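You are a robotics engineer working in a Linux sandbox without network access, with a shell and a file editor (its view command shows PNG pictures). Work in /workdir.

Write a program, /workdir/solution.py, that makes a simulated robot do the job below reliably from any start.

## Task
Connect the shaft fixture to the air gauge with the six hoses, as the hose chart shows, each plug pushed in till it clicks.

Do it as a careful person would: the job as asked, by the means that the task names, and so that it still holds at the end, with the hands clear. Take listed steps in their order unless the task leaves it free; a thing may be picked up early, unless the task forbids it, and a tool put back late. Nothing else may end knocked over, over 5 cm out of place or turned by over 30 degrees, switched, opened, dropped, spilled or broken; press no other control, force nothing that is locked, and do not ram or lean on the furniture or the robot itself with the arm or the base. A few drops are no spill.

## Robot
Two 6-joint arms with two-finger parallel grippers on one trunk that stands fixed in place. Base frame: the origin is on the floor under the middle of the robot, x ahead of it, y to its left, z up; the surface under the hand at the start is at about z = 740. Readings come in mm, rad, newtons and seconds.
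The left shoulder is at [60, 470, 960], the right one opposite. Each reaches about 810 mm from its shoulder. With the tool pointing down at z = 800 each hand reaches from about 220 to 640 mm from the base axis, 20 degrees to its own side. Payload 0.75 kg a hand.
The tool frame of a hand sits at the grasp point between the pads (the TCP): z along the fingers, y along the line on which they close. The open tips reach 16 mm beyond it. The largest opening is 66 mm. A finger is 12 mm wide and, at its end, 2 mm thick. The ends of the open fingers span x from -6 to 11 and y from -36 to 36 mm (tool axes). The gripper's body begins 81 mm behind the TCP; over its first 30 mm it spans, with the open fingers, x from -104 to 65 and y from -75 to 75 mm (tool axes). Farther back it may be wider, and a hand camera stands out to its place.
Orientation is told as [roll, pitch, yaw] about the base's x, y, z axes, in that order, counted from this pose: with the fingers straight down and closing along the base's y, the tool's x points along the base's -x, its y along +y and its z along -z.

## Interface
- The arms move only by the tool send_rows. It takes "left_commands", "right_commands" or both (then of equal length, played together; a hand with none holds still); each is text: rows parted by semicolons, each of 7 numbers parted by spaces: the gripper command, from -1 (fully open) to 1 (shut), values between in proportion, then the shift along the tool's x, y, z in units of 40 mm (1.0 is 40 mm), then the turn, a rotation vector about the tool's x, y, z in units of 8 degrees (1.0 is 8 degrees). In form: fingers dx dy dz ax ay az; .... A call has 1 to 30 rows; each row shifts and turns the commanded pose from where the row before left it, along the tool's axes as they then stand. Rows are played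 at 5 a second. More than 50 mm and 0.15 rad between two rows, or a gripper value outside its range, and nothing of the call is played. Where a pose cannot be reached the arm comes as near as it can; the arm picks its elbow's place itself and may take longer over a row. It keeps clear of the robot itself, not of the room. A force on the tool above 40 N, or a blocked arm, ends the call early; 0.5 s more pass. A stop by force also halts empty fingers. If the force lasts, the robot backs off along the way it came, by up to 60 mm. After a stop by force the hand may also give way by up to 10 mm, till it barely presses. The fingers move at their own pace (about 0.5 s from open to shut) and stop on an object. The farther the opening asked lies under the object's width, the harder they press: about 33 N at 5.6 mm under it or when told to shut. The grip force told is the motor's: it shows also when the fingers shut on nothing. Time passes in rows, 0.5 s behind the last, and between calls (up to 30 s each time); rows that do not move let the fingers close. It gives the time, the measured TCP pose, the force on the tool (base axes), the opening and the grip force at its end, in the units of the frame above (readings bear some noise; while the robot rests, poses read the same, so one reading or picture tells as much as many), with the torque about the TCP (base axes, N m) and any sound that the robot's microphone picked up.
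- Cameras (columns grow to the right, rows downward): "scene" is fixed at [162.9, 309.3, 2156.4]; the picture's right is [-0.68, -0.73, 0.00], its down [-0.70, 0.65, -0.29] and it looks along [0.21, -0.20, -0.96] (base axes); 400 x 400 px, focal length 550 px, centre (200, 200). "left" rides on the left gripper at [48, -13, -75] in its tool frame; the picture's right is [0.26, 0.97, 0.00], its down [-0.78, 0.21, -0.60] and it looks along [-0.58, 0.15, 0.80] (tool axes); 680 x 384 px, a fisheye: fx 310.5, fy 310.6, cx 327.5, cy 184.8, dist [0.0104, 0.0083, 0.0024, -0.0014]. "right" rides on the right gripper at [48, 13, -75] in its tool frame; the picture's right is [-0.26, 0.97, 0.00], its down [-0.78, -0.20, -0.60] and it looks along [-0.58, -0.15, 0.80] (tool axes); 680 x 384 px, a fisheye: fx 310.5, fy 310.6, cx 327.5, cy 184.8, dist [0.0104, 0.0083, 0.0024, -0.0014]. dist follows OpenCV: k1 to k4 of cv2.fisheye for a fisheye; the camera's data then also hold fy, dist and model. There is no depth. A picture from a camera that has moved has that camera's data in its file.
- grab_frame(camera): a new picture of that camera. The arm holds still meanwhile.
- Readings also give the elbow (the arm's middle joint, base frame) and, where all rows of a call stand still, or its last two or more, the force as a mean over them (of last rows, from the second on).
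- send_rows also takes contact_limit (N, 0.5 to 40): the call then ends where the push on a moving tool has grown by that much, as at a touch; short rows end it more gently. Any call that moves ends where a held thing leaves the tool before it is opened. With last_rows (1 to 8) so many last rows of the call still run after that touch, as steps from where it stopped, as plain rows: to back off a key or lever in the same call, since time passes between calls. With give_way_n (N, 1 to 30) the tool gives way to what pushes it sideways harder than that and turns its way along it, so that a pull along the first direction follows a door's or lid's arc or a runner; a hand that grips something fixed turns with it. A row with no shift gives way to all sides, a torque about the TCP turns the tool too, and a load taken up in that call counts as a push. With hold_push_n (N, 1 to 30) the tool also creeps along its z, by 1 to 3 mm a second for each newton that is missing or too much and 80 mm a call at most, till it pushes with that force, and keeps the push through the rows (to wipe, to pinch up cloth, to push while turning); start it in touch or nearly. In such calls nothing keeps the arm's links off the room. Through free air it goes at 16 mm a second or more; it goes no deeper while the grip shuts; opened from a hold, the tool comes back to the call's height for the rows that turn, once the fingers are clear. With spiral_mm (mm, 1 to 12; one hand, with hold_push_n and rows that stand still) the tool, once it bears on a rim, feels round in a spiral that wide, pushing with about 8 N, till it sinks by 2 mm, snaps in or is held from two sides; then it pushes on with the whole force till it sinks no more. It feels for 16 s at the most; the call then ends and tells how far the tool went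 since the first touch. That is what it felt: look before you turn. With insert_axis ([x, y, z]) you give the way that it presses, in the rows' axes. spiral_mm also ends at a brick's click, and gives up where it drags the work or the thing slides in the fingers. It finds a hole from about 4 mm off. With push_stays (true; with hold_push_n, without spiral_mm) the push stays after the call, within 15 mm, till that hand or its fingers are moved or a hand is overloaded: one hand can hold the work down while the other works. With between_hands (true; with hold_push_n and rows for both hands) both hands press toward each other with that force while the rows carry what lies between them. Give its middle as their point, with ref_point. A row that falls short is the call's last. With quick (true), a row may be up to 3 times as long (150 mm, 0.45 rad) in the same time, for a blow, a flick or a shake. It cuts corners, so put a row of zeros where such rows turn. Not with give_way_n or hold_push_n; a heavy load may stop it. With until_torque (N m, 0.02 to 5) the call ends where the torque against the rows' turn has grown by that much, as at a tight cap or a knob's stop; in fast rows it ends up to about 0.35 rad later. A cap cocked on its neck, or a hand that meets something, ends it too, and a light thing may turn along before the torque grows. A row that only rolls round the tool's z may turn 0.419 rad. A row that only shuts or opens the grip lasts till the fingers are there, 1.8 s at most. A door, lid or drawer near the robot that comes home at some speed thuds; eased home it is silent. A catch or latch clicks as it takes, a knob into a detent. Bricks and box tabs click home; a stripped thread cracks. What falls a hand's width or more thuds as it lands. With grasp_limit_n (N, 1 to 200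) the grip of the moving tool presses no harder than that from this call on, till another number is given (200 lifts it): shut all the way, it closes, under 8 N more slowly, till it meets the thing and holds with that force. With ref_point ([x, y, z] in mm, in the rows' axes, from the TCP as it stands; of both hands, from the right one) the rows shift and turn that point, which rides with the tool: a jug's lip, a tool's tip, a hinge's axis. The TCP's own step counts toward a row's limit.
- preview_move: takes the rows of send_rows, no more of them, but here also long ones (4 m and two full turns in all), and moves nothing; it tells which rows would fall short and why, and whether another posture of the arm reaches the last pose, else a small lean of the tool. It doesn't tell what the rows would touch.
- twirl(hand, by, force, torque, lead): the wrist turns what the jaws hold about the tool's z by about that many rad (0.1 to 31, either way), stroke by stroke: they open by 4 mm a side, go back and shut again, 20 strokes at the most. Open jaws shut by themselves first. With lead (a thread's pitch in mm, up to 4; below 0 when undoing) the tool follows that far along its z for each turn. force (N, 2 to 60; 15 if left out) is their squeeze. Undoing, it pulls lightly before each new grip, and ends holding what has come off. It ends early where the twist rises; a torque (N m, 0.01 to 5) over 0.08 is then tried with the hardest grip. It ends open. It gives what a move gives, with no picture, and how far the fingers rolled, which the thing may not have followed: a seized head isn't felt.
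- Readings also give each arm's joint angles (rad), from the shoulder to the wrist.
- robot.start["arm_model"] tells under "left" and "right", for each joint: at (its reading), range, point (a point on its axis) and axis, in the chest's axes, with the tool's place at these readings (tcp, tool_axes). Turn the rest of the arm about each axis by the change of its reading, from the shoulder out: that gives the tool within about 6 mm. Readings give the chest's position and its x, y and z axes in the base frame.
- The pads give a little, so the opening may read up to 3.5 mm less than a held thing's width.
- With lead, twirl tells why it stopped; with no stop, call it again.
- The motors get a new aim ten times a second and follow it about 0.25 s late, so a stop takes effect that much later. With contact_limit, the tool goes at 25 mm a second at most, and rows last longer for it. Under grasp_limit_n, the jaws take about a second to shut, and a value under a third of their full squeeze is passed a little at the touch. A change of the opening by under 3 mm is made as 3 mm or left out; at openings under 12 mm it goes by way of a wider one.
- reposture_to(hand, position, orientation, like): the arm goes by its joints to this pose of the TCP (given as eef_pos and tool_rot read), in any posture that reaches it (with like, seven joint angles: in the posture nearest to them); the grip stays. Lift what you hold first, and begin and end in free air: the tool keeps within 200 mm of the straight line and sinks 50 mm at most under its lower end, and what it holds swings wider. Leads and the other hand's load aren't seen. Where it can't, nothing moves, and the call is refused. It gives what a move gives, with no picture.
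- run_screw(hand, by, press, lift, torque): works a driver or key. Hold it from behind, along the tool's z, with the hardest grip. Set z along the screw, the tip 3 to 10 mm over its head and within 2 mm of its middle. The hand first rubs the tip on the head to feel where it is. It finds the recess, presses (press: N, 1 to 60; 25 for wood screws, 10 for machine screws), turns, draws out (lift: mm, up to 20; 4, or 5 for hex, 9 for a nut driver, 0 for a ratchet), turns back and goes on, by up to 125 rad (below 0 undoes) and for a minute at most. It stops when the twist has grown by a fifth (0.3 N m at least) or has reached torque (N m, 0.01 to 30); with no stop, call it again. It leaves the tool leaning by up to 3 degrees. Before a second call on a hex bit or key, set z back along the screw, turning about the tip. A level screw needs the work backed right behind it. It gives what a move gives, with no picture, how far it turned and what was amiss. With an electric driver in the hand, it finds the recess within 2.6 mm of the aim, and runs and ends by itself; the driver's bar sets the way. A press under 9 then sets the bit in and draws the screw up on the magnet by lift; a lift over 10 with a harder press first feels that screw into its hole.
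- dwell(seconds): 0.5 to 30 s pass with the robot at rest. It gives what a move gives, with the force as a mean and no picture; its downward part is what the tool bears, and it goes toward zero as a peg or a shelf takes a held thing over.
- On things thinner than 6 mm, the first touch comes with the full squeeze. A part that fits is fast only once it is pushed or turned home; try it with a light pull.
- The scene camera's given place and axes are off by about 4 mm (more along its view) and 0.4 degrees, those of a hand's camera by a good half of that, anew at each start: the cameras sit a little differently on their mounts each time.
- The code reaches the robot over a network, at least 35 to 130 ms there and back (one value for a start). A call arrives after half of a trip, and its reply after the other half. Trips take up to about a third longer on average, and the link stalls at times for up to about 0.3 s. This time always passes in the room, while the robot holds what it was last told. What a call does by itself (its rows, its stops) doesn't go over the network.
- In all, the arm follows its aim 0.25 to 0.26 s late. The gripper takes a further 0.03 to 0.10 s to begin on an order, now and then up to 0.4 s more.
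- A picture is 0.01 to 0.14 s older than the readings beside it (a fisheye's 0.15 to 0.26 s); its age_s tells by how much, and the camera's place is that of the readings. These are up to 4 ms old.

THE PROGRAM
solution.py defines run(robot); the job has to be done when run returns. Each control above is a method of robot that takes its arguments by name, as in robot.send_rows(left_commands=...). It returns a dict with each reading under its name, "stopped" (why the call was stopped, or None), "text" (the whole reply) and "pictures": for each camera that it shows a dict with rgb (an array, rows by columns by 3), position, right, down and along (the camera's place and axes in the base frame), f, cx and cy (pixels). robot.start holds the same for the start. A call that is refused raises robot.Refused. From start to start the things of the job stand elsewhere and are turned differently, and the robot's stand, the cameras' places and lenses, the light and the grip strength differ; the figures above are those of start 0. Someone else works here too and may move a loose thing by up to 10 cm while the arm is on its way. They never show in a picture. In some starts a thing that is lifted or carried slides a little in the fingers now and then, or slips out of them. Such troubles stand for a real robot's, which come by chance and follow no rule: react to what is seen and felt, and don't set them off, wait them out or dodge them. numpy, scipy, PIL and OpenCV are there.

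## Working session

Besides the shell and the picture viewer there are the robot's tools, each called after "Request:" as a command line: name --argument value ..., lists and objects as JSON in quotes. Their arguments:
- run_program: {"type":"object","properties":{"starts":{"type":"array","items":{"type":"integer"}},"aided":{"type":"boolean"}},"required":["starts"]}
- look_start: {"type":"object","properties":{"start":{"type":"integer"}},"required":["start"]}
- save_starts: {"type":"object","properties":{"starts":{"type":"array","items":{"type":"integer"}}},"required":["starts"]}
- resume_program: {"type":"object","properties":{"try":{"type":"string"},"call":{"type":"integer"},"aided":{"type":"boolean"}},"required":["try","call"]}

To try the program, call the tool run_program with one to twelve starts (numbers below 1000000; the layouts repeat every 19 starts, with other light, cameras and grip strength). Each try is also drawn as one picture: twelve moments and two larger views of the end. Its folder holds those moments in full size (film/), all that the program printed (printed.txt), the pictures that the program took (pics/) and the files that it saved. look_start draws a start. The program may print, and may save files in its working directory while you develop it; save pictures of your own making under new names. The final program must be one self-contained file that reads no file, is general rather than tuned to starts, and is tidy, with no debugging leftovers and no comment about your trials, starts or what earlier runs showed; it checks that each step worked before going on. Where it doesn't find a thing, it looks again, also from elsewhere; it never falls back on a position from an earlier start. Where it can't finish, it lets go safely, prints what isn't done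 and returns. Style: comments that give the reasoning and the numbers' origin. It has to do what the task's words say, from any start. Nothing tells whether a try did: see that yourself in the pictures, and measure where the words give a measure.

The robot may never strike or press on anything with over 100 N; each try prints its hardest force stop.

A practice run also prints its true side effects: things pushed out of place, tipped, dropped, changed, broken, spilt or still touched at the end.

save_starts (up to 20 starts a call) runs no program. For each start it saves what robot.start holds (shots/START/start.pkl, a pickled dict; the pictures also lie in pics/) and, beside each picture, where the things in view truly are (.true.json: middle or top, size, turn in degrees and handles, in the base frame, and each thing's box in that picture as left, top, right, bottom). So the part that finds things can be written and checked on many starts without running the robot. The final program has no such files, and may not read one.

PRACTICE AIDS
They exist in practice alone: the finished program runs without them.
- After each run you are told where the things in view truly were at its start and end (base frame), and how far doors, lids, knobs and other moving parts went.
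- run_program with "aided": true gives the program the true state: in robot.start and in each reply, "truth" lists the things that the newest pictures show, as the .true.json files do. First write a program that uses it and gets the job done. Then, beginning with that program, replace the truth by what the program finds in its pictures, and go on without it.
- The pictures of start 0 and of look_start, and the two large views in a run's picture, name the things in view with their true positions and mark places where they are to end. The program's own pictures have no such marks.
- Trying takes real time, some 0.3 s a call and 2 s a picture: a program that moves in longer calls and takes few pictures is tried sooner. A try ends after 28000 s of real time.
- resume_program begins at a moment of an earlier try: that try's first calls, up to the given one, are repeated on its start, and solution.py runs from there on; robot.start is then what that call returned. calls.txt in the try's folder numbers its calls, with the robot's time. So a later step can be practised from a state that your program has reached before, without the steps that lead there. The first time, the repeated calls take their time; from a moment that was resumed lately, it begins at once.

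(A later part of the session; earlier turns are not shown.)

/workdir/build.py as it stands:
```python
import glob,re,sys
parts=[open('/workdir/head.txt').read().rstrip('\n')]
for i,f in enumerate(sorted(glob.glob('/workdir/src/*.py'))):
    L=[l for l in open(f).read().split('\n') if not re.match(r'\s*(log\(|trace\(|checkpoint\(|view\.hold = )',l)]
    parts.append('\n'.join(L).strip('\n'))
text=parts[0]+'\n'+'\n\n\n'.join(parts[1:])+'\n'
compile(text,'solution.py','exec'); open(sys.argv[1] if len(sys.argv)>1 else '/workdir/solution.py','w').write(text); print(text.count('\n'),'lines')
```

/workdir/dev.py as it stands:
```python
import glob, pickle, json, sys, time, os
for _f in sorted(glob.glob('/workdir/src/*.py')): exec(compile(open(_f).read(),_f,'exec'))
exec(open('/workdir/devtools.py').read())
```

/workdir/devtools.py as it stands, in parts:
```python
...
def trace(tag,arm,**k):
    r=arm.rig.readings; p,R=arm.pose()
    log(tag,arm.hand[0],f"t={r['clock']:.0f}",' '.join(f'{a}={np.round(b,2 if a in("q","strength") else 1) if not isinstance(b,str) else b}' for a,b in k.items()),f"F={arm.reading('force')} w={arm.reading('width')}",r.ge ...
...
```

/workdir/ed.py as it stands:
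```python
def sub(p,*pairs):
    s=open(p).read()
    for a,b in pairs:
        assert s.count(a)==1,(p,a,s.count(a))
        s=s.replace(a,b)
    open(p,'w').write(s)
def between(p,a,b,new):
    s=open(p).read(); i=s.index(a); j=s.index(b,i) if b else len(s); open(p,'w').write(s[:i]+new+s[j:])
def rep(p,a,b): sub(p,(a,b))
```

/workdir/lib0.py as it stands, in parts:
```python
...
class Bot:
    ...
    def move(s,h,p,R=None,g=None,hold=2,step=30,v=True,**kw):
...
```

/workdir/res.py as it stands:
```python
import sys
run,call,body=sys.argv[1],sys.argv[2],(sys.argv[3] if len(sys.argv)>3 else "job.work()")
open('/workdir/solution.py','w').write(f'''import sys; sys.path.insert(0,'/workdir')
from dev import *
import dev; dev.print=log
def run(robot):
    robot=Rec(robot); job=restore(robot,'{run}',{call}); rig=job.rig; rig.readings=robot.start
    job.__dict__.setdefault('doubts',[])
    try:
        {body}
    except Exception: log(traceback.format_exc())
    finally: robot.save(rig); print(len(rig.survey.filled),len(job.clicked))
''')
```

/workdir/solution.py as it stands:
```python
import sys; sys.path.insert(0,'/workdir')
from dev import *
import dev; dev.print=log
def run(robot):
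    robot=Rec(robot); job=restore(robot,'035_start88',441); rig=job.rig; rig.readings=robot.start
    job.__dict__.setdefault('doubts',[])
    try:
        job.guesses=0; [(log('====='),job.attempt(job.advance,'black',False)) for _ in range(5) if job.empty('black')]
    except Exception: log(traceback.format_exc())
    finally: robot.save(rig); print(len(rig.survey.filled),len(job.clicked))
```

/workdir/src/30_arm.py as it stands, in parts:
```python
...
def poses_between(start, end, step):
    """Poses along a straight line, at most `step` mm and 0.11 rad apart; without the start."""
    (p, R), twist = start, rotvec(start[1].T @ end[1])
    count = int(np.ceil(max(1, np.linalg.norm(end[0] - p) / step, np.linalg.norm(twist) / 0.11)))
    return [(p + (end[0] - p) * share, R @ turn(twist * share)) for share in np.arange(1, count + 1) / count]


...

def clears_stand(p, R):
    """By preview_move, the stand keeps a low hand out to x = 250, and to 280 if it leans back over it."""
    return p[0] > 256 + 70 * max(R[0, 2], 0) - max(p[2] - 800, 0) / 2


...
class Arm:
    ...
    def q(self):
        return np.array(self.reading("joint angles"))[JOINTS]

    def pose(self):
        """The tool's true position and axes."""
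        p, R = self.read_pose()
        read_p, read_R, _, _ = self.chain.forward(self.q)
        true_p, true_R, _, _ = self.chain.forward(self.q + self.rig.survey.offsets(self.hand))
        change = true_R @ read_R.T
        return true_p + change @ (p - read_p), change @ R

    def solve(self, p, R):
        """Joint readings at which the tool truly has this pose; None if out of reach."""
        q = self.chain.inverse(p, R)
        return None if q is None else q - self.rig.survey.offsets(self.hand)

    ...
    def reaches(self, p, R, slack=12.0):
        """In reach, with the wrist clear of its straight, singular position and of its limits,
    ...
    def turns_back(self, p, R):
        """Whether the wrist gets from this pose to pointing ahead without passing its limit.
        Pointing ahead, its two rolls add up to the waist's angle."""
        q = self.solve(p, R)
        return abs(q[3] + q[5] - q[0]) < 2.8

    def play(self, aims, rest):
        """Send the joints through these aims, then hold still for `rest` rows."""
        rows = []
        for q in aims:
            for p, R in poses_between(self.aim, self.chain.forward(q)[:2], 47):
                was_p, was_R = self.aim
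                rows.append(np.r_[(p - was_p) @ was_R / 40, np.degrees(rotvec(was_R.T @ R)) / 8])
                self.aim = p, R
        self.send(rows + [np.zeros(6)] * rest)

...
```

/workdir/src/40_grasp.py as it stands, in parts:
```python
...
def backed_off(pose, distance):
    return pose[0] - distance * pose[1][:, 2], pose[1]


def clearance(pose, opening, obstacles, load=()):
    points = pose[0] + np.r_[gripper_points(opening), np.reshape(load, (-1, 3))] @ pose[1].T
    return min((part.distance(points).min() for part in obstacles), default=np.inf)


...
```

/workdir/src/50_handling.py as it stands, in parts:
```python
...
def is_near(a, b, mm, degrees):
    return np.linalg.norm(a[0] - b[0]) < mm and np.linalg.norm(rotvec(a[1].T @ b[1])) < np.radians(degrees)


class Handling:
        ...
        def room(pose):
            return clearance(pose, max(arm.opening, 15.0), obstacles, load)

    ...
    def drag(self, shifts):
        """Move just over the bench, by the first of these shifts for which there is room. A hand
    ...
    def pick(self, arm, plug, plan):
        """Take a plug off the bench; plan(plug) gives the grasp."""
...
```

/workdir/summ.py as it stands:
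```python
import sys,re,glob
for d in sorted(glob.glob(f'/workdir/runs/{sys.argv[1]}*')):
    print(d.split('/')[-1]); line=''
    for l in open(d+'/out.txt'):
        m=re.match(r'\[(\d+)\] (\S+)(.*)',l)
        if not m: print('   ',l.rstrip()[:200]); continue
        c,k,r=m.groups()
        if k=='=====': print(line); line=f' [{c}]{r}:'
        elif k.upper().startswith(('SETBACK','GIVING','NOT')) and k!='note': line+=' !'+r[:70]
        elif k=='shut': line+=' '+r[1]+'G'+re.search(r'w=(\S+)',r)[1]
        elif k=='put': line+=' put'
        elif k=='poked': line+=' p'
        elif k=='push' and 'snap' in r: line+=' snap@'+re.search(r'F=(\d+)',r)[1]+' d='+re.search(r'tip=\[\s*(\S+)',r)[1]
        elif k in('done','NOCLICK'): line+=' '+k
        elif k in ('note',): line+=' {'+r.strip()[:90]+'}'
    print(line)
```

View /workdir/v/a.png

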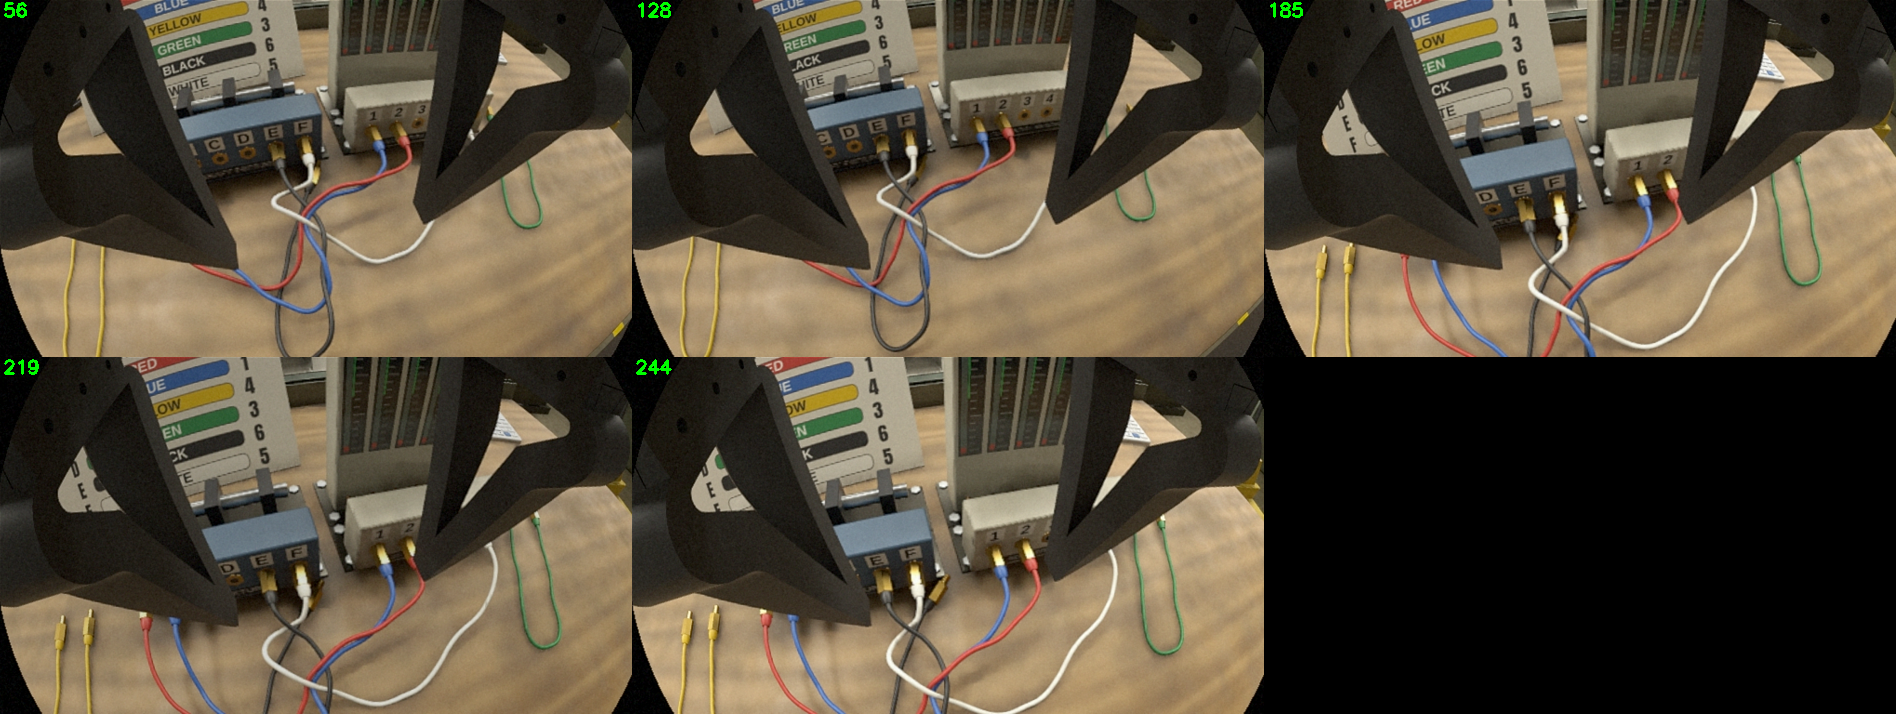

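```bash
cd /workdir && for r in 027 028 029 035; do python summ.py $r | grep -A1 -E "^0|tug" | grep -v "^--" | grep -v calibrated | cut -c1-170; done | grep -B1 -A1 tug | grep -v "^--" | head -120
```

```text
 {chart [5, 4, 3, 2, 1, 0] [1, 0, 3, 2, 5, 4] 0.0 0.11 5} {chart [0, 1, 2, 3, 4, 5] [1, 0, 3, 2, 5, 4] 1.18 1.2 5} {order ['blu', 'whi', 'gre', 'red', 'yel', 'bla'] 2.4}
 [74] blue: {B [349, -141] -33} {tug [305, -185] -18} rG3.2
 [96] blue: {B [347, -155] -33} rG14.6 put
 [249] blue: {1 [271, -206] -102} {tug [263, -182] -81} rG10.7
 [265] blue: {1 [251, -192] -100} rG0.0 ! the fingers did not close on the blue plug.
 [375] white: {5 [425, -280] -9} {tug [411, -248] -36} rG3.2
 [397] white: {5 [394, -277] 0} rG9.4 ! the fingers did not close on the white plug.
 [443] white: {5 [418, -305] 2} {tug [392, -306] 2} rG3.7
 [469] white: {5 [322, -291] 9} rG14.2 ! the plug sits badly in the fingers. put
 [528] white: {5 [337, -343] -21} {tug [321, -324] -27} rG0.0 ! the fingers did not close on the white hose.
 [550] white: {5 [330, -363] -25} rG10.2 ! the fingers did not close on the white plug. {order ['bla', 'red', 'yel', 'gre'] 1.1}
 {chart [5, 4, 3, 2, 1, 0] [1, 0, 3, 2, 5, 4] 0.0 0.07 5} {chart [0, 1, 2, 3, 4, 5] [1, 0, 3, 2, 5, 4] 1.41 1.07 5} {order ['bla', 'whi', 'blu', 'red', 'yel', 'gre'] 2.5}
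 [381] red: {2 [474, 23] -10} {tug [449, 28] -13} lG3.1
 [398] red: {2 [405, 9] -52} rG14.3 put
 {chart [5, 4, 3, 2, 1, 0] [1, 0, 3, 2, 5, 4] 0.0 0.81 5} {chart [0, 1, 2, 3, 4, 5] [1, 0, 3, 2, 5, 4] 1.46 1.96 5} {order ['blu', 'red', 'whi', 'yel', 'bla', 'gre'] 4.5}
 [414] black: {E [513, -55] -21} {tug [489, -46] -21} rG3.4
 [456] black: {E [468, 14] -3} rG14.6 p snap@23 d=15.5 done
029_start35
 [301] black: {6 [402, -341] -92} {tug [402, -315] -92} rG3.5
 [317] black: {6 [309, -333] -110} rG14.6 p snap@25 d=14.4 done {order ['red', 'yel', 'gre'] 0.1}
 [389] red: {2 [505, -79] 7} {tug [479, -82] 7} rG3.2
 [416] red: {2 [400, -135] -58} rG14.6 p snap@23 d=14.7 done {order ['yel', 'gre'] 0.0}
029_start38
 [239] red: {2 [388, 4] -60} {tug [375, 26] -60} lG3.4
 [259] red: {2 [272, -4] -96} rG14.4 p snap@29 d=15.6 done {order ['whi', 'bla', 'yel', 'gre'] 2.0}
029_start44
 [263] red: {2 [477, 67] -10} {tug [451, 126] -28} lG0.0 ! the fingers did not close on the red hose.
 [285] red: {2 [478, 67] -4} ! the red plug is not where it was.
 [303] red: {2 [474, 69] -5} {tug [446, 122] -23} lG2.2
 [331] red: {2 [481, 90] 1} lG14.6 put
 [523] black: {6 [482, -3] 53} {tug [466, -24] 47} rG3.9
 [541] black: {6 [499, 11] 29} {tug [464, -9] 23} rG3.6
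 [559] black: {6 [505, 14] 30} {tug [483, 1] 27} rG3.5
 [577] black: {6 [474, 38] 56} rG14.4 p snap@23 d=14.4 done {order ['yel', 'gre'] 0.0}
029_start46
 [500] black: {6 [499, -40] 20} {tug [442, -59] 20} rG4.1
 [516] black: {6 [459, -120] -30} rG14.5 p snap@25 d=13.3 done {order ['gre'] 0}
029_start48
 [523] red: {2 [466, 134] 89} {tug [466, 89] 92} lG0.0 ! the fingers did not close on the red hose.
 [539] red: {2 [475, 134] 87} lG14.5 ! there is no clear way. ! while laying the plug down: there is no clear way.
 [571] red: {2 [480, 131] 84} {tug [477, 66] 72} lG3.0
 [595] red: {2 [429, 151] 46} lG12.8 put
 [902] red: {2 [492, -234] -41} {tug [473, -218] -32} rG4.0 ! stopped in row 9 (right hand): the arm was blocked; the commanded pos
 [931] red: {2 [489, -259] -41} {tug [470, -242] -65} rG0.0 ! the fingers did not close on the red hose.
 [951] red: {2 [474, -259] -47} {tug [430, -204] -41} rG3.8 ! stopped in row 9 (right hand): the arm was blocked; the commanded pos
 [967] red: {2 [406, -115] -14} {tug [410, -159] 91} rG3.5 ! stopped in row 9 (right hand): the arm was blocked; the commanded pos
 [987] red: {2 [473, -224] -23} rG14.5 p snap@25 d=15.8 done
029_start50
 [515] black: {E [510, -70] -35} {tug [482, -49] -38} rG3.6
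 [539] black: {E [433, -149] -72} rG12.9 p snap@29 d=17.2 done
029_start53
 [529] yellow: {4 [520, -289] -45} {tug [491, -261] -51} rG3.2
 [549] yellow: {4 [453, -261] -45} rG14.5 p snap@27 d=15.3 done {order ['gre'] 0}
029_start55
 [239] red: {2 [443, 32] -31} {tug [421, 46] -31} lG3.4
 [255] red: {2 [344, 25] -55} rG14.2 ! stopped in row 4 (right hand): the arm was blocked; the commanded pos put
 [310] red: {2 [409, 7] -43} {tug [390, 24] -43} lG3.4
 [330] red: {2 [304, 22] -75} rG14.4 put
035_start105
 [721] black: {E [393, -113] -58} {tug [367, -13] -79} rG6.8
 [751] black: {6 [510, -266] 125} ! the black hose is out of reach.
 [792] black: {E [402, -101] -44} {tug [392, -73] -59} rG4.8 ! stopped in row 1 (right hand): the arm was blocked; the commanded pos ! socket F is empty.
 [849] black: {6 [376, -120] -75} ! the black plug is not where it was.
 [1025] black: {6 [351, -140] -90} {tug [339, -118] -84} rG0.0 ! the fingers did not close on the black hose.
 [1046] black: {6 [379, -136] -84} rG0.0 ! the fingers did not close on the black plug.
 [1130] black: {E [420, -198] -42} {tug [457, -211] 123} rG1.7 ! the fingers did not close on the black hose.
 [1146] black: {E [414, -207] -56} rG14.6 p NOCLICK snap@27 d=16.8 done
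035_start107
 [461] black: {E [511, -46] 13} {tug [423, -66] 10} rG3.9
 [487] black: {E [489, -34] 24} {tug [466, -44] 21} rG3.2
 [505] black: {E [441, -14] 49} rG14.5 p snap@23 d=13.6 done
035_start124
 [418] red: {2 [487, 108] 66} {tug [472, 76] 63} lG0.0 ! the fingers did not close on the red hose.
 [434] red: {2 [507, 111] 67} {tug [488, 58] 73} lG3.0
 [460] red: {2 [472, 87] 73} {tug [465, 63] 91} lG3.0
 [478] red: {2 [440, 91] 80} lG14.4 put
035_start76
 [235] red: {2 [436, 32] -45} {tug [418, 50] -48} lG3.2
 [255] red: {2 [341, 1] -61} rG14.4 p ! at socket 2: stopped in row 7 (right hand): the arm was blocked; the  NOCLICK done ! stopped in row 7 (right hand): the arm was bl
 [462] black: {6 [488, -119] 43} {tug [440, -156] 34} rG5.8
 [478] black: {6 [495, -130] 18} {tug [403, -156] 0} rG4.0
 [494] black: {6 [435, -140] 17} rG1.2 ! the fingers did not close on the black plug.
 [535] black: {6 [445, -224] -35} {tug [424, -210] -32} ! something is in the fingers' way.
 [550] black: {6 [442, -225] -37} ! something is in the fingers' way.
 [570] black: {6 [411, -258] -54} {tug [397, -237] -54} ! something is in the fingers' way.
 [581] black: {6 [411, -258] -56} ! something is in the fingers' way.
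 [613] black: {6 [387, -273] -65} {tug [376, -250] -62} ! something is in the fingers' way.
 [624] black: {6 [386, -273] -67} ! something is in the fingers' way. {order ['yel', 'gre'] 0.1}
 [706] yellow: {4 [369, -67] -96} {tug [373, -22] -90} ! something is in the fingers' way.
 [721] yellow: {4 [384, -68] -99} ! something is in the fingers' way.
 [757] yellow: {4 [358, -71] -101} {tug [369, -27] -101} ! something is in the fingers' way.
 [772] yellow: {4 [355, -74] -110} ! the yellow plug is not where it was.
 [799] yellow: {4 [355, -74] -109} {tug [376, -2] -97} ! something is in the fingers' way.
 [814] yellow: {4 [360, -65] -118} ! something is in the fingers' way.
 [843] yellow: {4 [340, -65] -124} {tug [380, 5] -109} lG4.0 ! stopped in row 9 (left hand): the force on the tool passed its limit 
 [864] yellow: {4 [391, -35] -70} ! something is in the fingers' way. {order ['gre'] 0}
 [903] green: {3 [549, -398] -26} {tug [526, -387] -26} ! stopped in row 4 (right hand): the force on the tool passed its limit
 [913] green: ! stopped in row 2 (right hand): the force on the tool passed its limit
 [982] black: {6 [378, -231] -71} {tug [366, -198] -65} ! something is in the fingers' way.
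 [993] black: {6 [375, -226] -67} ! something is in the fingers' way.
 [1025] black: {6 [376, -226] -66} {tug [362, -194] -72} ! something is in the fingers' way.
 [1036] black: {6 [378, -231] -74} ! something is in the fingers' way.
 [1068] black: {6 [373, -222] -66} {tug [362, -193] -72} ! something is in the fingers' way.
 [1079] black: {6 [378, -233] -74} rG15.6 ! the plug sits badly in the fingers. put
035_start79
 [140] blue: {B [313, 123] 54} {tug [298, 102] 54} lG3.5
 [158] blue: {B [282, 120] 60} ! something is in the fingers' way.
035_start86
 [255] white: {F [511, -238] -85} {tug [489, -125] -64} rG3.9
 [271] white: {F [472, -197] -69} rG12.7 p snap@25 d=14.2 done {order ['bla', 'red', 'yel', 'gre'] 0.9}
 [378] black: {6 [484, -71] 1} {tug [458, -71] -2} rG3.1
 [394] black: {6 [420, -152] -37} rG14.6 p p snap@25 d=16.2 done {order ['red', 'yel', 'gre'] 0.0}
035_start88
 [1377] black: {6 [515, -64] -38} {tug [442, -3] -32} rG0.0 ! the fingers did not close on the black hose.
 [1393] black: {6 [375, -96] -129} ! the black plug is not where it was.
 [1421] black: {6 [420, -6] 31} {tug [374, -34] 4} rG6.4 ! stopped in row 9 (right hand): the force on the tool passed its limit
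 [1446] black: {6 [401, -34] -126} ! the black plug is not where it was.
 [1482] black: {6 [404, -29] -140} {tug [464, -44] 154} rG0.0 ! the fingers did not close on the black hose.
 [1516] black: {6 [393, -33] -119} ! the black plug is not where it was.
 [1564] black: {6 [371, -108] 119} {tug [350, -63] -49} rG3.9 ! stopped in row 9 (right hand): the arm was blocked; the commanded pos
```

```bash
cd /workdir && python - <<'E'
from ed import *
between('src/50_handling.py','    def drag(self, shifts):','    def pick(self','''    def drag(self, shifts):
        """Move just over the bench, by the first of these shifts for which there is room. A hand
        that trails by 30 mm pulls with some 7 N: then the hose is caught, and the hand stops."""
        arm, obstacles = self.active, self.survey.obstacles()
        p, R = arm.pose()
        for shift in shifts:
            poses = poses_between((p + 6 * UP, R), (p + 6 * UP + shift, R), 10.1)
            if all(arm.reaches(*pose, 5) and clearance(pose, PICK_OPENING, obstacles) > 2 for pose in poses):
                for stage in (poses[first:first + 4] for first in range(0, len(poses), 4)):
                    arm.move(*stage, rest=0, free=False)
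                    trace("drag", arm, err=arm.pose()[0] - stage[-1][0])
                    if not is_near(arm.pose(), stage[-1], 30, 15):
                        break
                return

''')
E
python res.py 035_start88 441 "job.guesses=0; [(log('====='),job.attempt(job.advance,'black',False)) for _ in range(6) if job.empty('black')]"
```

```text
(no output)
```

Request:
resume_program --try "035_start88" --call 441

```text
start 88: the program ran to its end; ended at 1093 s after 157 calls; force stops 0; side effects: none; picture: runs/043_start88/film.png
truly, at the start (base frame, mm): red air hose middle [339.0, 138.0, 743.0]; red hose plug middle [466.0, 101.0, 747.0], turned 160.0 degrees; red hose plug middle [439.0, 52.0, 747.0], turned 147.0 degrees; blue air hose middle [285.0, -137.0, 747.0]; blue hose plug middle [424.0, -117.0, 747.0], turned 5.0 degrees; blue hose plug middle [401.0, -178.0, 748.0], turned 8.0 degrees; yellow air hose middle [404.0, 254.0, 743.0]; yellow hose plug middle [533.0, 285.0, 747.0], turned -178.0 degrees; yellow hose plug middle [534.0, 229.0, 747.0], turned -179.0 degrees; green air hose middle [447.0, -360.0, 743.0]; green hose plug middle [575.0, -396.0, 747.0], turned 160.0 degrees; green hose plug middle [548.0, -445.0, 747.0], turned 147.0 degrees; black air hose middle [361.0, -127.0, 746.0]; black hose plug middle [478.0, -65.0, 747.0], turned -78.0 degrees; black hose plug middle [493.0, -120.0, 747.0], turned -89.0 degrees; white air hose middle [320.0, -168.0, 748.0]
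truly, at the end (base frame, mm): red air hose middle [456.0, -44.0, 784.0]; red hose plug middle [523.0, 112.0, 785.0], turned 115.0 degrees; red hose plug middle [523.0, -177.0, 785.0], turned -153.0 degrees; blue air hose middle [450.0, -51.0, 783.0]; blue hose plug middle [524.0, 79.0, 785.0], turned 92.0 degrees; blue hose plug middle [524.0, -143.0, 785.0], turned 142.0 degrees; yellow air hose middle [404.0, 254.0, 743.0]; yellow hose plug middle [533.0, 285.0, 747.0], turned -178.0 degrees; yellow hose plug middle [534.0, 229.0, 747.0], turned -179.0 degrees; green air hose middle [447.0, -360.0, 743.0]; green hose plug middle [575.0, -396.0, 747.0], turned 160.0 degrees; green hose plug middle [548.0, -445.0, 747.0], turned 147.0 degrees; black air hose middle [452.0, -144.0, 785.0]; black hose plug middle [523.0, -312.0, 785.0], turned -91.0 degrees; black hose plug middle [524.0, -24.0, 785.0], turned 93.0 degrees; white air hose middle [426.0, -148.0, 764.0]
8 8
```

```bash
cd /workdir && grep -v "scan \[[^b]*\]$" runs/043_start88/out.txt | cut -c1-170
```

```text
[0] =====
[58] note tug [362, 10] -19
[62] above l t=917 err=[-0.2  1.4 -1.1] crowded=0 F=[-3.2, 7.0, 1.9] w=2.2 
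[64] down l t=921 err=[ 0.5  1.2 -0.9] F=[-4.5, 8.8, 4.4] w=25.2 
[65] shut l t=923 err=[ 2.6  3.6 -1. ] F=[-4.5, 9.3, 6.6] w=3.6 
[66] drag l t=924 err=[ 1.5  1.4 -4.2] F=[3.7, -7.6, -3.8] w=3.6 
[67] drag l t=925 err=[ 3.1  1.  -2.5] F=[4.1, -7.5, -4.5] w=3.6 
[70] =====
[72] scan [('bla', 510, -7, -10, 0.86)]
[72] note 6 [510, -7] -10
[74] scan [('bla', 510, -7, -10, 0.88)]
[76] note tug [470, 0] -10
[80] above r t=950 err=[-0.4  0.  -1.2] crowded=0 F=[-7.1, -8.4, 2.9] w=2.0 
[82] down r t=954 err=[-1.4  2.5  0.2] F=[-8.1, -7.2, 4.5] w=25.2 
[83] shut r t=956 err=[0.  2.6 0.2] F=[-5.3, -3.9, 3.1] w=4.2 
[84] drag r t=957 err=[ 2.6 -4.3 -7. ] F=[7.8, 11.7, -3.7] w=4.2 
[85] drag r t=959 err=[ 5.1 -4.3 -6.3] F=[7.4, 10.7, -2.8] w=4.2 
[87] note RESYNC [31, -6, -1, 9, 8, 3]
[88] drag r t=962 err=[15.6 -9.5 -4.5] F=[9.5, 10.1, -2.9] w=4.2 
[91] =====
[95] scan [('bla', 511, 17, -2, 0.83)]
[95] note 6 [511, 17] -2
[98] scan [('bla', 509, 16, 0, 0.9)]
[100] scan [('bla', 506, 16, -2, 0.78)]
[100] grasp [505.7  16.5 748.9] -2 -10 0.78
[104] above l t=993 err=[-0.1  1.  -0.8] crowded=0 F=[-7.9, 9.2, 2.3] w=1.4 
[106] down l t=996 err=[-0.6  0.1 -0. ] F=[-9.8, 10.7, 4.5] w=25.5 
[107] shut l t=998 err=[ 0.3 -0.8 -0.7] F=[-10.3, 10.6, 3.9] w=14.6 
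[108] drag l t=1000 err=[ 0.7  1.8 -6.1] F=[7.3, -9.1, -3.1] w=14.6 
[110] put l t=1004 err=[ 2.1 -0.4  5.3] at=[405. -85. 747.] yaw=-37.9 F=[-3.3, 7.4, 6.4] w=14.6 
[114] =====
[117] scan [('bla', 409, -101, -71, 0.84)]
[117] note 6 [409, -101] -71
[119] scan [('bla', 406, -98, -66, 0.92)]
[121] scan [('bla', 407, -99, -66, 0.94)]
[121] grasp [406.7 -98.6 751.9] -66 -19 0.94
[125] above r t=1031 err=[ 0.1  1.1 -0.9] crowded=0 F=[0.2, -0.9, 2.1] w=1.1 
[127] down r t=1034 err=[-0.2  0.  -1.6] F=[0.0, 0.1, 1.4] w=24.9 
[128] shut r t=1036 err=[-0.3 -0.2 -3.1] F=[2.0, 2.3, 2.9] w=12.6 
[129] drag r t=1038 err=[ 5.1 -6.4 -0.5] F=[-5.2, -10.2, 1.9] w=12.6 
[131] hold r t=1042 x=[1.  0.2 2. ] angles=[-0.2  1.3 26. ] strength=0.67 F=[1.0, 3.9, 2.5] w=12.6 
[131] inspect r t=1042 tip=[-25.1  16.6   7.2] F=[1.0, 3.9, 2.5] w=12.6 
[131] colour black black
[135] lined r t=1048 tip=[-3.4  3.4  0. ] off=[0. 0.] F=[-7.0, 1.6, 1.9] w=12.6 
[139] lined r t=1054 tip=[-3.2  1.8  0.1] off=[0. 0.] F=[-6.7, 2.4, 1.2] w=12.6 
[143] lined r t=1059 tip=[-2.8  0.2 -0.2] off=[0. 0.] F=[-6.4, 1.2, 1.9] w=12.6 
[144] poked r t=1061 tip=[ 2.   0.6 -0.2] F=[-7.4, 1.0, 1.0] w=12.6 
[145] push r t=1064 F=4 side=0.0 lift=-0.4 tip=[ 3.5  0.6 -0.3] F=[-2.7, 2.3, -2.0] w=12.6 
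[146] push r t=1067 F=7 side=0.0 lift=-0.8 tip=[5.8 0.7 1.1] F=[-6.3, 4.4, -2.1] w=12.6 
[147] push r t=1070 F=10 side=0.0 lift=-1.9 tip=[7.7 0.9 0.8] F=[-8.4, 4.5, -3.3] w=12.6 
[148] push r t=1073 F=13 side=0.0 lift=-2.2 tip=[8.9 0.7 0.4] F=[-12.7, 2.7, 0.7] w=12.6 
[149] push r t=1076 F=17 side=0.0 lift=-2.4 tip=[9.5 0.8 0.4] F=[-16.5, 3.4, -1.0] w=12.6 
[150] push r t=1079 F=20 side=0.0 lift=-2.9 tip=[10.2  0.8 -0. ] F=[-18.0, 2.3, -1.6] w=12.6 
[151] push r t=1082 F=23 side=0.0 lift=-2.9 tip=[11.4  0.8  0.1] F=[-19.9, 5.0, -1.9] w=12.6 
[152] push r t=1085 F=25 side=0.0 lift=-3.2 tip=[12.6  0.4 -0.2] F=[-20.6, 3.9, -4.0] w=12.6 
[153] push r t=1088 F=27 side=0.0 lift=-3.2 tip=[14.8  0.4  0.1] F=[-19.7, 4.6, -3.6] w=12.6 snap
[154] push r t=1089 F=0 side=0.0 lift=-0.0 tip=[14.7  0.2  0.1] F=[-0.8, 2.5, 1.6] w=12.6 
[154] done r t=1089 socket=6 F=[-0.8, 2.5, 1.6] w=12.6 
```

```bash
cd /workdir && grep -n "solve(\|turns_back\|inverse(" src/*.py && cat src/35_setup.py && python summ.py 035_start76 | cut -c1-330 | sed -n 1,32p
```

```text
src/10_base.py:138:    def inverse(self, p, R):
src/20_survey.py:290:            self.x += np.linalg.solve(normal, pull)
src/30_arm.py:78:    def solve(self, p, R):
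src/30_arm.py:80:        q = self.chain.inverse(p, R)
src/30_arm.py:85:        q = self.solve(*self.pose())
src/30_arm.py:93:            q = self.solve(p, R)
src/30_arm.py:104:        q = self.solve(p, R)
src/30_arm.py:109:    def turns_back(self, p, R):
src/30_arm.py:112:        q = self.solve(p, R)
src/30_arm.py:167:        q, goal = self.fine_q(), self.solve(*pose)
src/30_arm.py:177:        aim = self.chain.inverse(*self.aim)
src/30_arm.py:196:        q = self.solve(*pose)
src/40_grasp.py:101:        if all(arm.reaches(*p, slack) for p, _ in way) and arm.turns_back(*pose) \
src/50_handling.py:264:            if arm.reaches(*pose) and arm.reaches(*backed_off(pose, self.LOOK_BACK)) and arm.turns_back(*pose) \
src/50_handling.py:392:        if not wrist_is_bent(arm.q, 0.1) or not arm.turns_back(*arm.pose()):
src/50_handling.py:394:            arm.set_aim(arm.solve(*parked(arm)))
src/60_job.py:42:            arm.set_aim(arm.solve(*parked(arm)))
# ==================================================================================================
# The first look round
# ==================================================================================================

def parked(arm):
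    """Beside the work and above everything, out of the other arm's way."""
    return np.array([300.0, arm.side * 400.0, 940.0]), tool_axes(0.0)


def anchor_camera(arm):
    """Look at the fingers against the bench, half open, from one place after another."""
    arm.opening = 40.0
    for y in (400.0, 330.0, 260.0):
        arm.move((np.array([300.0, arm.side * y, 880.0]), tool_axes(np.radians(-5))), rest=3)
        if arm.rig.survey.anchor(arm.look()):
            break
    arm.opening = 66.0


def row_middle(view, row):
    """A guess at the middle of all six sockets: the row goes on where a finger hides its end."""
    step = unit(row[-1] - row[0]) * PITCH
    beyond = np.array([row[0] - step, row[-1] + step])
    hidden = view.behind_fingers(beyond, 5.0) | ~view.shows(beyond)
    return row.mean(0) + (int(hidden[1]) - int(hidden[0])) * step * (6 - len(row)) / 2


def sight_whole_row(arm, name, middle):
    """Find a view that has all six sockets of a block between the fingers."""
    R = tool_axes(np.radians(28), np.radians(-8) * arm.side)
    for shift in (0, 0, 0, 20, -20, 50, -50):
        pose = arm.facing(middle + [0, shift, 0], 300, R, through=(-15.0, 0.0, -20.0))
        if not arm.reaches(*pose):
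            continue
        arm.move(pose, rest=3)
        view = arm.look()
        rows = [r for r in socket_rows(view) if block_name(view, r) == name]
        if rows and len(rows[0]) == 6 and arm.rig.survey.adopt(name, rows[0], view):
            return True
        if rows and not shift:
            middle = row_middle(view, rows[0])
    return False


def calibrate_on(arm, name, views):
    """Look at a block from different sides; each view narrows down the arm's offsets. A view
    that leaves doubt which socket is which waits for the others. Tells whether most of the
    views were of use and all agree."""
    survey, waiting, good = arm.rig.survey, [], 0
    for along, distance, lean, yaw, roll in views:
        middle, inward = survey.block(name)
        poses = [arm.facing(middle + np.cross(UP, inward) * arm.side * along, distance,
                            tool_axes(*np.radians([lean - less, arm.side * yaw, arm.side * roll])))
                 for less in (0, 4, 8)]
        pose = next((pose for pose in poses if arm.reaches(*pose)), None)
        if pose is None:
            continue
        arm.move(pose, rest=3)
        for view in [arm.look()] + waiting:
            waiting = [other for other in waiting if other is not view]
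            shift = survey.row_shift(survey.place(view), name)
            if shift is None:
                waiting.append(view)
            else:
                good += survey.observe(view, name, 8, least=2, shift=shift)
            log("calib", None if shift is None else shift.round(), good)
    log("note", "calibrated", arm.hand, name, good, round(survey.misfit(arm.hand), 1))
    return good >= len(views) / 2 and survey.misfit(arm.hand) < 2.5


# Views of a block: the point looked at (mm toward the arm's own side), the camera's distance,
# and the tool's lean, yaw and roll (degrees). They grow in boldness as the doubt shrinks.
FIRST_VIEWS = ((10, 220, 24, -14, -6), (20, 210, 20, -38, 0), (30, 190, 15, -5, 8), (50, 170, 28, 22, -15),
               (60, 130, 25, 0, 0), (0, 130, 27, -5, -14))
FURTHER_VIEWS = ((50, 190, 22, -25, 0), (60, 130, 27, 0, -10))


# Places from which an arm looks for the blocks, with y toward its own side; the later sets are
# only used if the earlier ones left a socket without an arm for it.
SWEEPS = (((330, 200, 860), (330, 40, 860)),
          ((300, 120, 880), (360, -10, 870), (300, 290, 880)),
          ((370, 260, 850), (370, 150, 850), (280, 0, 860), (380, 70, 880)))


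def survey_blocks(arm, sweep):
    """Find the blocks that have sockets on this arm's side, and calibrate the arm on them."""
    for x, y, z in sweep:
        arm.move((np.array([x, arm.side * y, z]), tool_axes(np.radians(28), np.radians(-8) * arm.side)), rest=3)
        view = arm.look()
        for name, row in [(block_name(view, row), row) for row in socket_rows(view)]:
            if name in arm.blocks or (arm.side * row[:, 1]).max() < -80:
                continue
            if not sight_whole_row(arm, name, row_middle(view, row)):
                continue
            if not calibrate_on(arm, name, FURTHER_VIEWS if arm.blocks else FIRST_VIEWS):
                arm.blocks = []
                arm.rig.survey.forget(arm.hand)
                raise Setback(f"the {arm.hand} camera's views of the {name} do not agree")
            arm.blocks.append(name)
035_start76
 {calibrated left fixture 6 0.5} {calibrated right gauge 6 0.5} {calibrated right fixture 2 0.7} {chart [0, 1, 2, 3, 4, 5] [1, 0, 3, 2, 5, 4] 1.47 0.72 5} {chart [0, 1, 2, 3, 4, 5] [1, 0, 3, 2, 5, 4] 3.23 1.83 5} {order ['blu', 'red', 'whi', 'bla', 'yel', 'gre'] 3.0}
 [66] blue: {B [422, -131] -23} rG14.6 put
 [85] blue: {B [366, -6] 21} lG14.4 p snap@29 d=15.4 done
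 [125] blue: {1 [384, -184] -51} rG14.6 p snap@23 d=15.4 done {order ['red', 'whi', 'bla', 'yel', 'gre'] 1.9}
 [162] red: {A [401, 92] -12} lG14.4 p snap@27 d=15.8 done
 [197] red: {2 [403, 16] -47} rG8.8 ! the fingers did not close on the red plug.
 [218] red: {2 [412, 14] -57} rG3.2 ! the fingers did not close on the red plug.
 [235] red: {2 [436, 32] -45} {tug [418, 50] -48} lG3.2
 [255] red: {2 [341, 1] -61} rG14.4 p ! at socket 2: stopped in row 7 (right hand): the arm was blocked; the  NOCLICK done ! stopped in row 7 (right hand): the arm was blocked; the commanded pos {order ['whi', 'bla', 'yel', 'gre'] 1.9}
 [316] white: {5 [454, -303] -1} ! something is in the fingers' way.
 [329] white: {5 [455, -303] -1} rG14.6 p snap@23 d=15. done
 [375] white: {F [474, -235] 7} rG14.4 p snap@23 d=17.4 done {order ['bla', 'yel', 'gre'] 0.8}
 [411] black: {E [436, -33] 49} rG14.4 ! the plug in the hand does not look black. put
 [432] black: {E [457, 27] 42} rG14.4 p snap@23 d=15.7 done
 [462] black: {6 [488, -119] 43} {tug [440, -156] 34} rG5.8
 [478] black: {6 [495, -130] 18} {tug [403, -156] 0} rG4.0
 [494] black: {6 [435, -140] 17} rG1.2 ! the fingers did not close on the black plug.
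 [513] black: {6 [442, -145] 18} rG14.4 ! stopped in row 10 (right hand): the force on the tool passed its limi put
 [535] black: {6 [445, -224] -35} {tug [424, -210] -32} ! something is in the fingers' way.
 [550] black: {6 [442, -225] -37} ! something is in the fingers' way.
 [560] black: {6 [426, -244] -49} ! something is in the fingers' way.
 [570] black: {6 [411, -258] -54} {tug [397, -237] -54} ! something is in the fingers' way.
 [581] black: {6 [411, -258] -56} ! something is in the fingers' way.
 [597] black: {6 [398, -267] -62} ! something is in the fingers' way.
 [613] black: {6 [387, -273] -65} {tug [376, -250] -62} ! something is in the fingers' way.
 [624] black: {6 [386, -273] -67} ! something is in the fingers' way. {order ['yel', 'gre'] 0.1}
 [640] yellow: {4 [561, 218] 8} lG14.4 put
 [667] yellow: {4 [401, -57] -79} ! something is in the fingers' way.
 [684] yellow: {4 [400, -55] -74} ! something is in the fingers' way.
 [706] yellow: {4 [369, -67] -96} {tug [373, -22] -90} ! something is in the fingers' way.
 [721] yellow: {4 [384, -68] -99} ! something is in the fingers' way.
```

```bash
cd /workdir && python - <<'E'
from ed import *
between('src/30_arm.py','    def turns_back(self, p, R):','    def play(self','')
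sub('src/30_arm.py',('''def clears_stand(p, R):''','''def wrist_turns_back(q):
    """Whether the wrist gets from here to pointing ahead without passing its limit. Pointing
    ahead, its two rolls add up to the waist's angle."""
    return abs(q[3] + q[5] - q[0]) < 2.8


def clears_stand(p, R):'''))
sub('src/40_grasp.py',("arm.turns_back(*pose)","wrist_turns_back(arm.solve(*pose))"))
sub('src/50_handling.py',("""            if arm.reaches(*pose) and arm.reaches(*backed_off(pose, self.LOOK_BACK)) and arm.turns_back(*pose) \\
""","""            if arm.reaches(*pose) and arm.reaches(*backed_off(pose, self.LOOK_BACK)) \\
                    and wrist_turns_back(arm.solve(*pose)) \\
"""),("not arm.turns_back(*arm.pose())","not wrist_turns_back(arm.q)"))
sub('res.py',("job.__dict__.setdefault('doubts',[])","job.__dict__.setdefault('guesses',0)"))
E
python res.py 035_start76 513 "job.work(); job.finish()"
```

```text
(no output)
```

Request:
resume_program --try "035_start76" --call 513

```text
start 76: the program ran to its end; ended at 1490 s after 347 calls; force stops 1, the hardest at 40 N; side effects: none; picture: runs/044_start76/film.png
truly, at the start (base frame, mm): red air hose middle [270.0, 98.0, 743.0]; red hose plug middle [402.0, 96.0, 747.0], turned 176.0 degrees; red hose plug middle [389.0, 42.0, 747.0], turned 162.0 degrees; blue air hose middle [292.0, -97.0, 747.0]; blue hose plug middle [425.0, -127.0, 747.0], turned -23.0 degrees; blue hose plug middle [393.0, -174.0, 747.0], turned 98.0 degrees; yellow air hose middle [427.0, 235.0, 743.0]; yellow hose plug middle [551.0, 281.0, 747.0], turned -171.0 degrees; yellow hose plug middle [559.0, 225.0, 747.0], turned -172.0 degrees; green air hose middle [428.0, -361.0, 743.0]; green hose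 plug middle [557.0, -391.0, 747.0], turned 159.0 degrees; green hose plug middle [533.0, -442.0, 747.0], turned 145.0 degrees; black air hose middle [338.0, -85.0, 744.0]; black hose plug middle [446.0, -9.0, 747.0], turned 123.0 degrees; black hose plug middle [469.0, -61.0, 747.0], turned 134.0 degrees; white air hose middle [331.0, -269.0, 743.0]
truly, at the end (base frame, mm): red air hose middle [423.0, -32.0, 766.0]; red hose plug middle [524.0, 113.0, 785.0], turned 102.0 degrees; red hose plug middle [524.0, -177.0, 785.0], turned 96.0 degrees; blue air hose middle [448.0, -82.0, 771.0]; blue hose plug middle [524.0, 78.0, 785.0], turned 100.0 degrees; blue hose plug middle [524.0, -143.0, 785.0], turned -125.0 degrees; yellow air hose middle [419.0, -107.0, 767.0]; yellow hose plug middle [524.0, 44.0, 785.0], turned -90.0 degrees; yellow hose plug middle [522.0, -245.0, 785.0], turned -125.0 degrees; green air hose middle [419.0, -105.0, 781.0]; green hose plug middle [524.0, -211.0, 785.0], turned 89.0 degrees; green hose plug middle [523.0, 10.0, 785.0], turned -86.0 degrees; black air hose middle [427.0, -160.0, 768.0]; black hose plug middle [524.0, -24.0, 785.0], turned -102.0 degrees; black hose plug middle [523.0, -313.0, 785.0], turned -90.0 degrees; white air hose middle [407.0, -165.0, 765.0]
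12 12
```

```bash
cd /workdir && python summ.py 044 | cut -c1-400; python res.py 035_start90 530 "job.work(); job.finish()"
```

```text
044_start76
 {order ['yel', 'gre', 'bla'] 0.1}
 [0] yellow: {4 [561, 217] 6} {RESYNC [-5, 10, -29, -2, 13, 5]} lG14.4 put
 [23] yellow: {4 [402, -58] -75} rG14.6 p p snap@25 d=15.4 done
 [75] yellow: {C [461, 100] 64} {RESYNC [2, 13, -36, -1, 24, -1]} lG13.6 {RESYNC [33, 12, -7, 10, -2, 0]} ! stopped in row 7 (left hand): the held thing left the tool; the comma
 [109] yellow: {C [490, 57] 49} lG14.4 p snap@23 d=14.3 done {order ['bla', 'gre'] 0.0}
 [154] black: {6 [443, -145] 17} rG14.0 ! stopped in row 10 (right hand): the force on the tool passed its limi {RESYNC [-35, 17, -1, 9, 17, -3]} {RESYNC [-34, 18, 2, 18, 14, -7]} put
 [182] black: {6 [438, -223] -34} rG14.6 ! the plug sits badly in the fingers. put
 [203] black: {6 [368, -292] -74} {tug [360, -268] -68} rG3.2
 [219] black: {6 [277, -322] -119} rG14.4 p snap@25 d=14.6 done {order ['gre'] 0}
 [255] green: {3 [549, -398] -27} rG14.4 p snap@25 d=15.8 done
 [288] green: {D [523, -446] -30} rG14.4 p snap@23 d=15.6 done
 [320] check:
```

Request:
resume_program --try "035_start90" --call 530

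```text
start 90: the program ran to its end; ended at 1256 s after 171 calls; force stops 0; side effects: none; picture: runs/045_start90/film.png
truly, at the start (base frame, mm): red air hose middle [299.0, 1.0, 746.0]; red hose plug middle [401.0, 83.0, 747.0], turned -43.0 degrees; red hose plug middle [427.0, 37.0, 747.0], turned 29.0 degrees; blue air hose middle [282.0, -209.0, 743.0]; blue hose plug middle [403.0, -158.0, 747.0], turned -164.0 degrees; blue hose plug middle [416.0, -213.0, 747.0], turned 176.0 degrees; yellow air hose middle [337.0, 188.0, 743.0]; yellow hose plug middle [469.0, 197.0, 747.0], turned 173.0 degrees; yellow hose plug middle [461.0, 142.0, 747.0], turned 172.0 degrees; green air hose middle [278.0, -446.0, 743.0]; green hose plug middle [389.0, -373.0, 747.0], turned -151.0 degrees; green hose plug middle [409.0, -426.0, 747.0], turned -165.0 degrees; black air hose middle [301.0, -9.0, 744.0]; black hose plug middle [436.0, -17.0, 747.0], turned 159.0 degrees; black hose plug middle [415.0, -72.0, 747.0], turned -3.0 degrees; white air hose middle [357.0, -295.0, 743.0]
truly, at the end (base frame, mm): red air hose middle [423.0, -41.0, 764.0]; red hose plug middle [523.0, 112.0, 785.0], turned 156.0 degrees; red hose plug middle [524.0, -177.0, 785.0], turned -90.0 degrees; blue air hose middle [408.0, -32.0, 761.0]; blue hose plug middle [524.0, 78.0, 785.0], turned -91.0 degrees; blue hose plug middle [524.0, -143.0, 785.0], turned -160.0 degrees; yellow air hose middle [418.0, -101.0, 767.0]; yellow hose plug middle [523.0, 44.0, 785.0], turned 96.0 degrees; yellow hose plug middle [523.0, -245.0, 785.0], turned -179.0 degrees; green air hose middle [416.0, -103.0, 781.0]; green hose plug middle [523.0, -211.0, 785.0],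 turned 90.0 degrees; green hose plug middle [523.0, 10.0, 785.0], turned 87.0 degrees; black air hose middle [420.0, -164.0, 765.0]; black hose plug middle [524.0, -24.0, 785.0], turned -96.0 degrees; black hose plug middle [524.0, -313.0, 785.0], turned -140.0 degrees; white air hose middle [409.0, -174.0, 761.0]
12 12
```

```bash
cd /workdir && python summ.py 045 | cut -c1-400; python res.py 035_start105 363 "job.work(); job.finish()"
```

```text
045_start90
 {order ['yel', 'gre'] 0.0}
 [0] yellow: {4 [344, -106] -79} rG14.5 p NOCLICK snap@20 d=10.3 done {order ['gre'] 0}
 [53] green: {3 [388, -376] 19} rG14.3 {RESYNC [3, 7, 3, 36, -4, -32]} p snap@23 d=16.1 done
 [91] green: {D [411, -431] -53} rG14.5 p p snap@27 d=14.7 done
 [142] check: {RESYNC [-1, -22, 62, 2, -23, 3]}
```

Request:
resume_program --try "035_start105" --call 363

```text
start 105: the program ran to its end; ended at 1483 s after 442 calls; force stops 0; side effects: none; picture: runs/046_start105/film.png
truly, at the start (base frame, mm): red air hose middle [299.0, 34.0, 746.0]; red hose plug middle [417.0, 103.0, 747.0], turned 18.0 degrees; red hose plug middle [426.0, 46.0, 747.0], turned 23.0 degrees; blue air hose middle [276.0, -209.0, 746.0]; blue hose plug middle [375.0, -120.0, 747.0], turned 29.0 degrees; blue hose plug middle [405.0, -176.0, 747.0], turned 26.0 degrees; yellow air hose middle [362.0, 208.0, 743.0]; yellow hose plug middle [484.0, 258.0, 747.0], turned -169.0 degrees; yellow hose plug middle [494.0, 203.0, 747.0], turned -170.0 degrees; green air hose middle [387.0, -482.0, 743.0]; green hose plug middle [485.0, -393.0, 747.0], turned -141.0 degrees; green hose plug middle [513.0, -441.0, 747.0], turned -156.0 degrees; black air hose middle [332.0, 44.0, 745.0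]; black hose plug middle [451.0, -12.0, 747.0], turned 139.0 degrees; black hose plug middle [418.0, -56.0, 747.0], turned 69.0 degrees; white air hose middle [335.0, -213.0, 744.0]
truly, at the end (base frame, mm): red air hose middle [476.0, -35.0, 783.0]; red hose plug middle [524.0, 112.0, 785.0], turned 99.0 degrees; red hose plug middle [524.0, -177.0, 785.0], turned 88.0 degrees; blue air hose middle [412.0, -34.0, 763.0]; blue hose plug middle [523.0, 79.0, 785.0], turned -154.0 degrees; blue hose plug middle [524.0, -143.0, 784.0], turned -152.0 degrees; yellow air hose middle [418.0, -101.0, 770.0]; yellow hose plug middle [524.0, 44.0, 785.0], turned 101.0 degrees; yellow hose plug middle [523.0, -245.0, 785.0], turned -65.0 degrees; green air hose middle [425.0, -101.0, 774.0]; green hose plug middle [523.0, -211.0, 785.0], turned -27.0 degrees; green hose plug middle [524.0, 11.0, 786.0], turned -84.0 degrees; black air hose middle [469.0, -141.0, 784.0]; black hose plug middle [523.0, -24.0, 785.0], turned -87.0 degrees; black hose plug middle [523.0, -312.0, 785.0], turned -93.0 degrees; white air hose middle [462.0, -119.0, 768.0]
12 12
```

```bash
cd /workdir && python summ.py 046 | cut -c1-400; python build.py
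```

```text
046_start105
 {order ['red', 'bla', 'yel', 'gre'] 1.5}
 [0] red: {A [420, 108] 16} lG14.6 p snap@25 d=16.9 done
 [36] red: {2 [487, 52] 19} rG14.3 p snap@23 d=14.7 done {order ['bla', 'yel', 'gre'] 0.9}
 [69] black: {E [428, -96] 135} {RESYNC [252, -101, 246, -503, -273, 4943]} rG12.9 ! the plug sits badly in the fingers. put
 [107] black: {E [355, -120] -66} rG14.3 p snap@20 d=15.7 done
 [147] black: {6 [421, -86] -103} rG0.0 ! the fingers did not close on the black plug.
 [165] black: {6 [431, -93] -89} rG14.6 p snap@27 d=18.1 done {order ['yel', 'gre'] 0.0}
 [207] yellow: {4 [490, 208] 9} lG14.6 put
 [228] yellow: {C [480, 262] 32} lG14.6 p snap@25 d=18.7 done
 [261] yellow: {RESYNC [-5, -20, 40, 0, -18, -1]} {4 [396, -45] -45} rG14.6 p NOCLICK NOCLICK snap@30 d=11.1 done {order ['gre'] 0}
 [347] green: {3 [488, -390] 33} rG14.6 p snap@25 d=15.2 done
 [379] green: {D [519, -438] -31} rG14.6 p snap@23 d=15.6 done
 [415] check:
2303 lines
```

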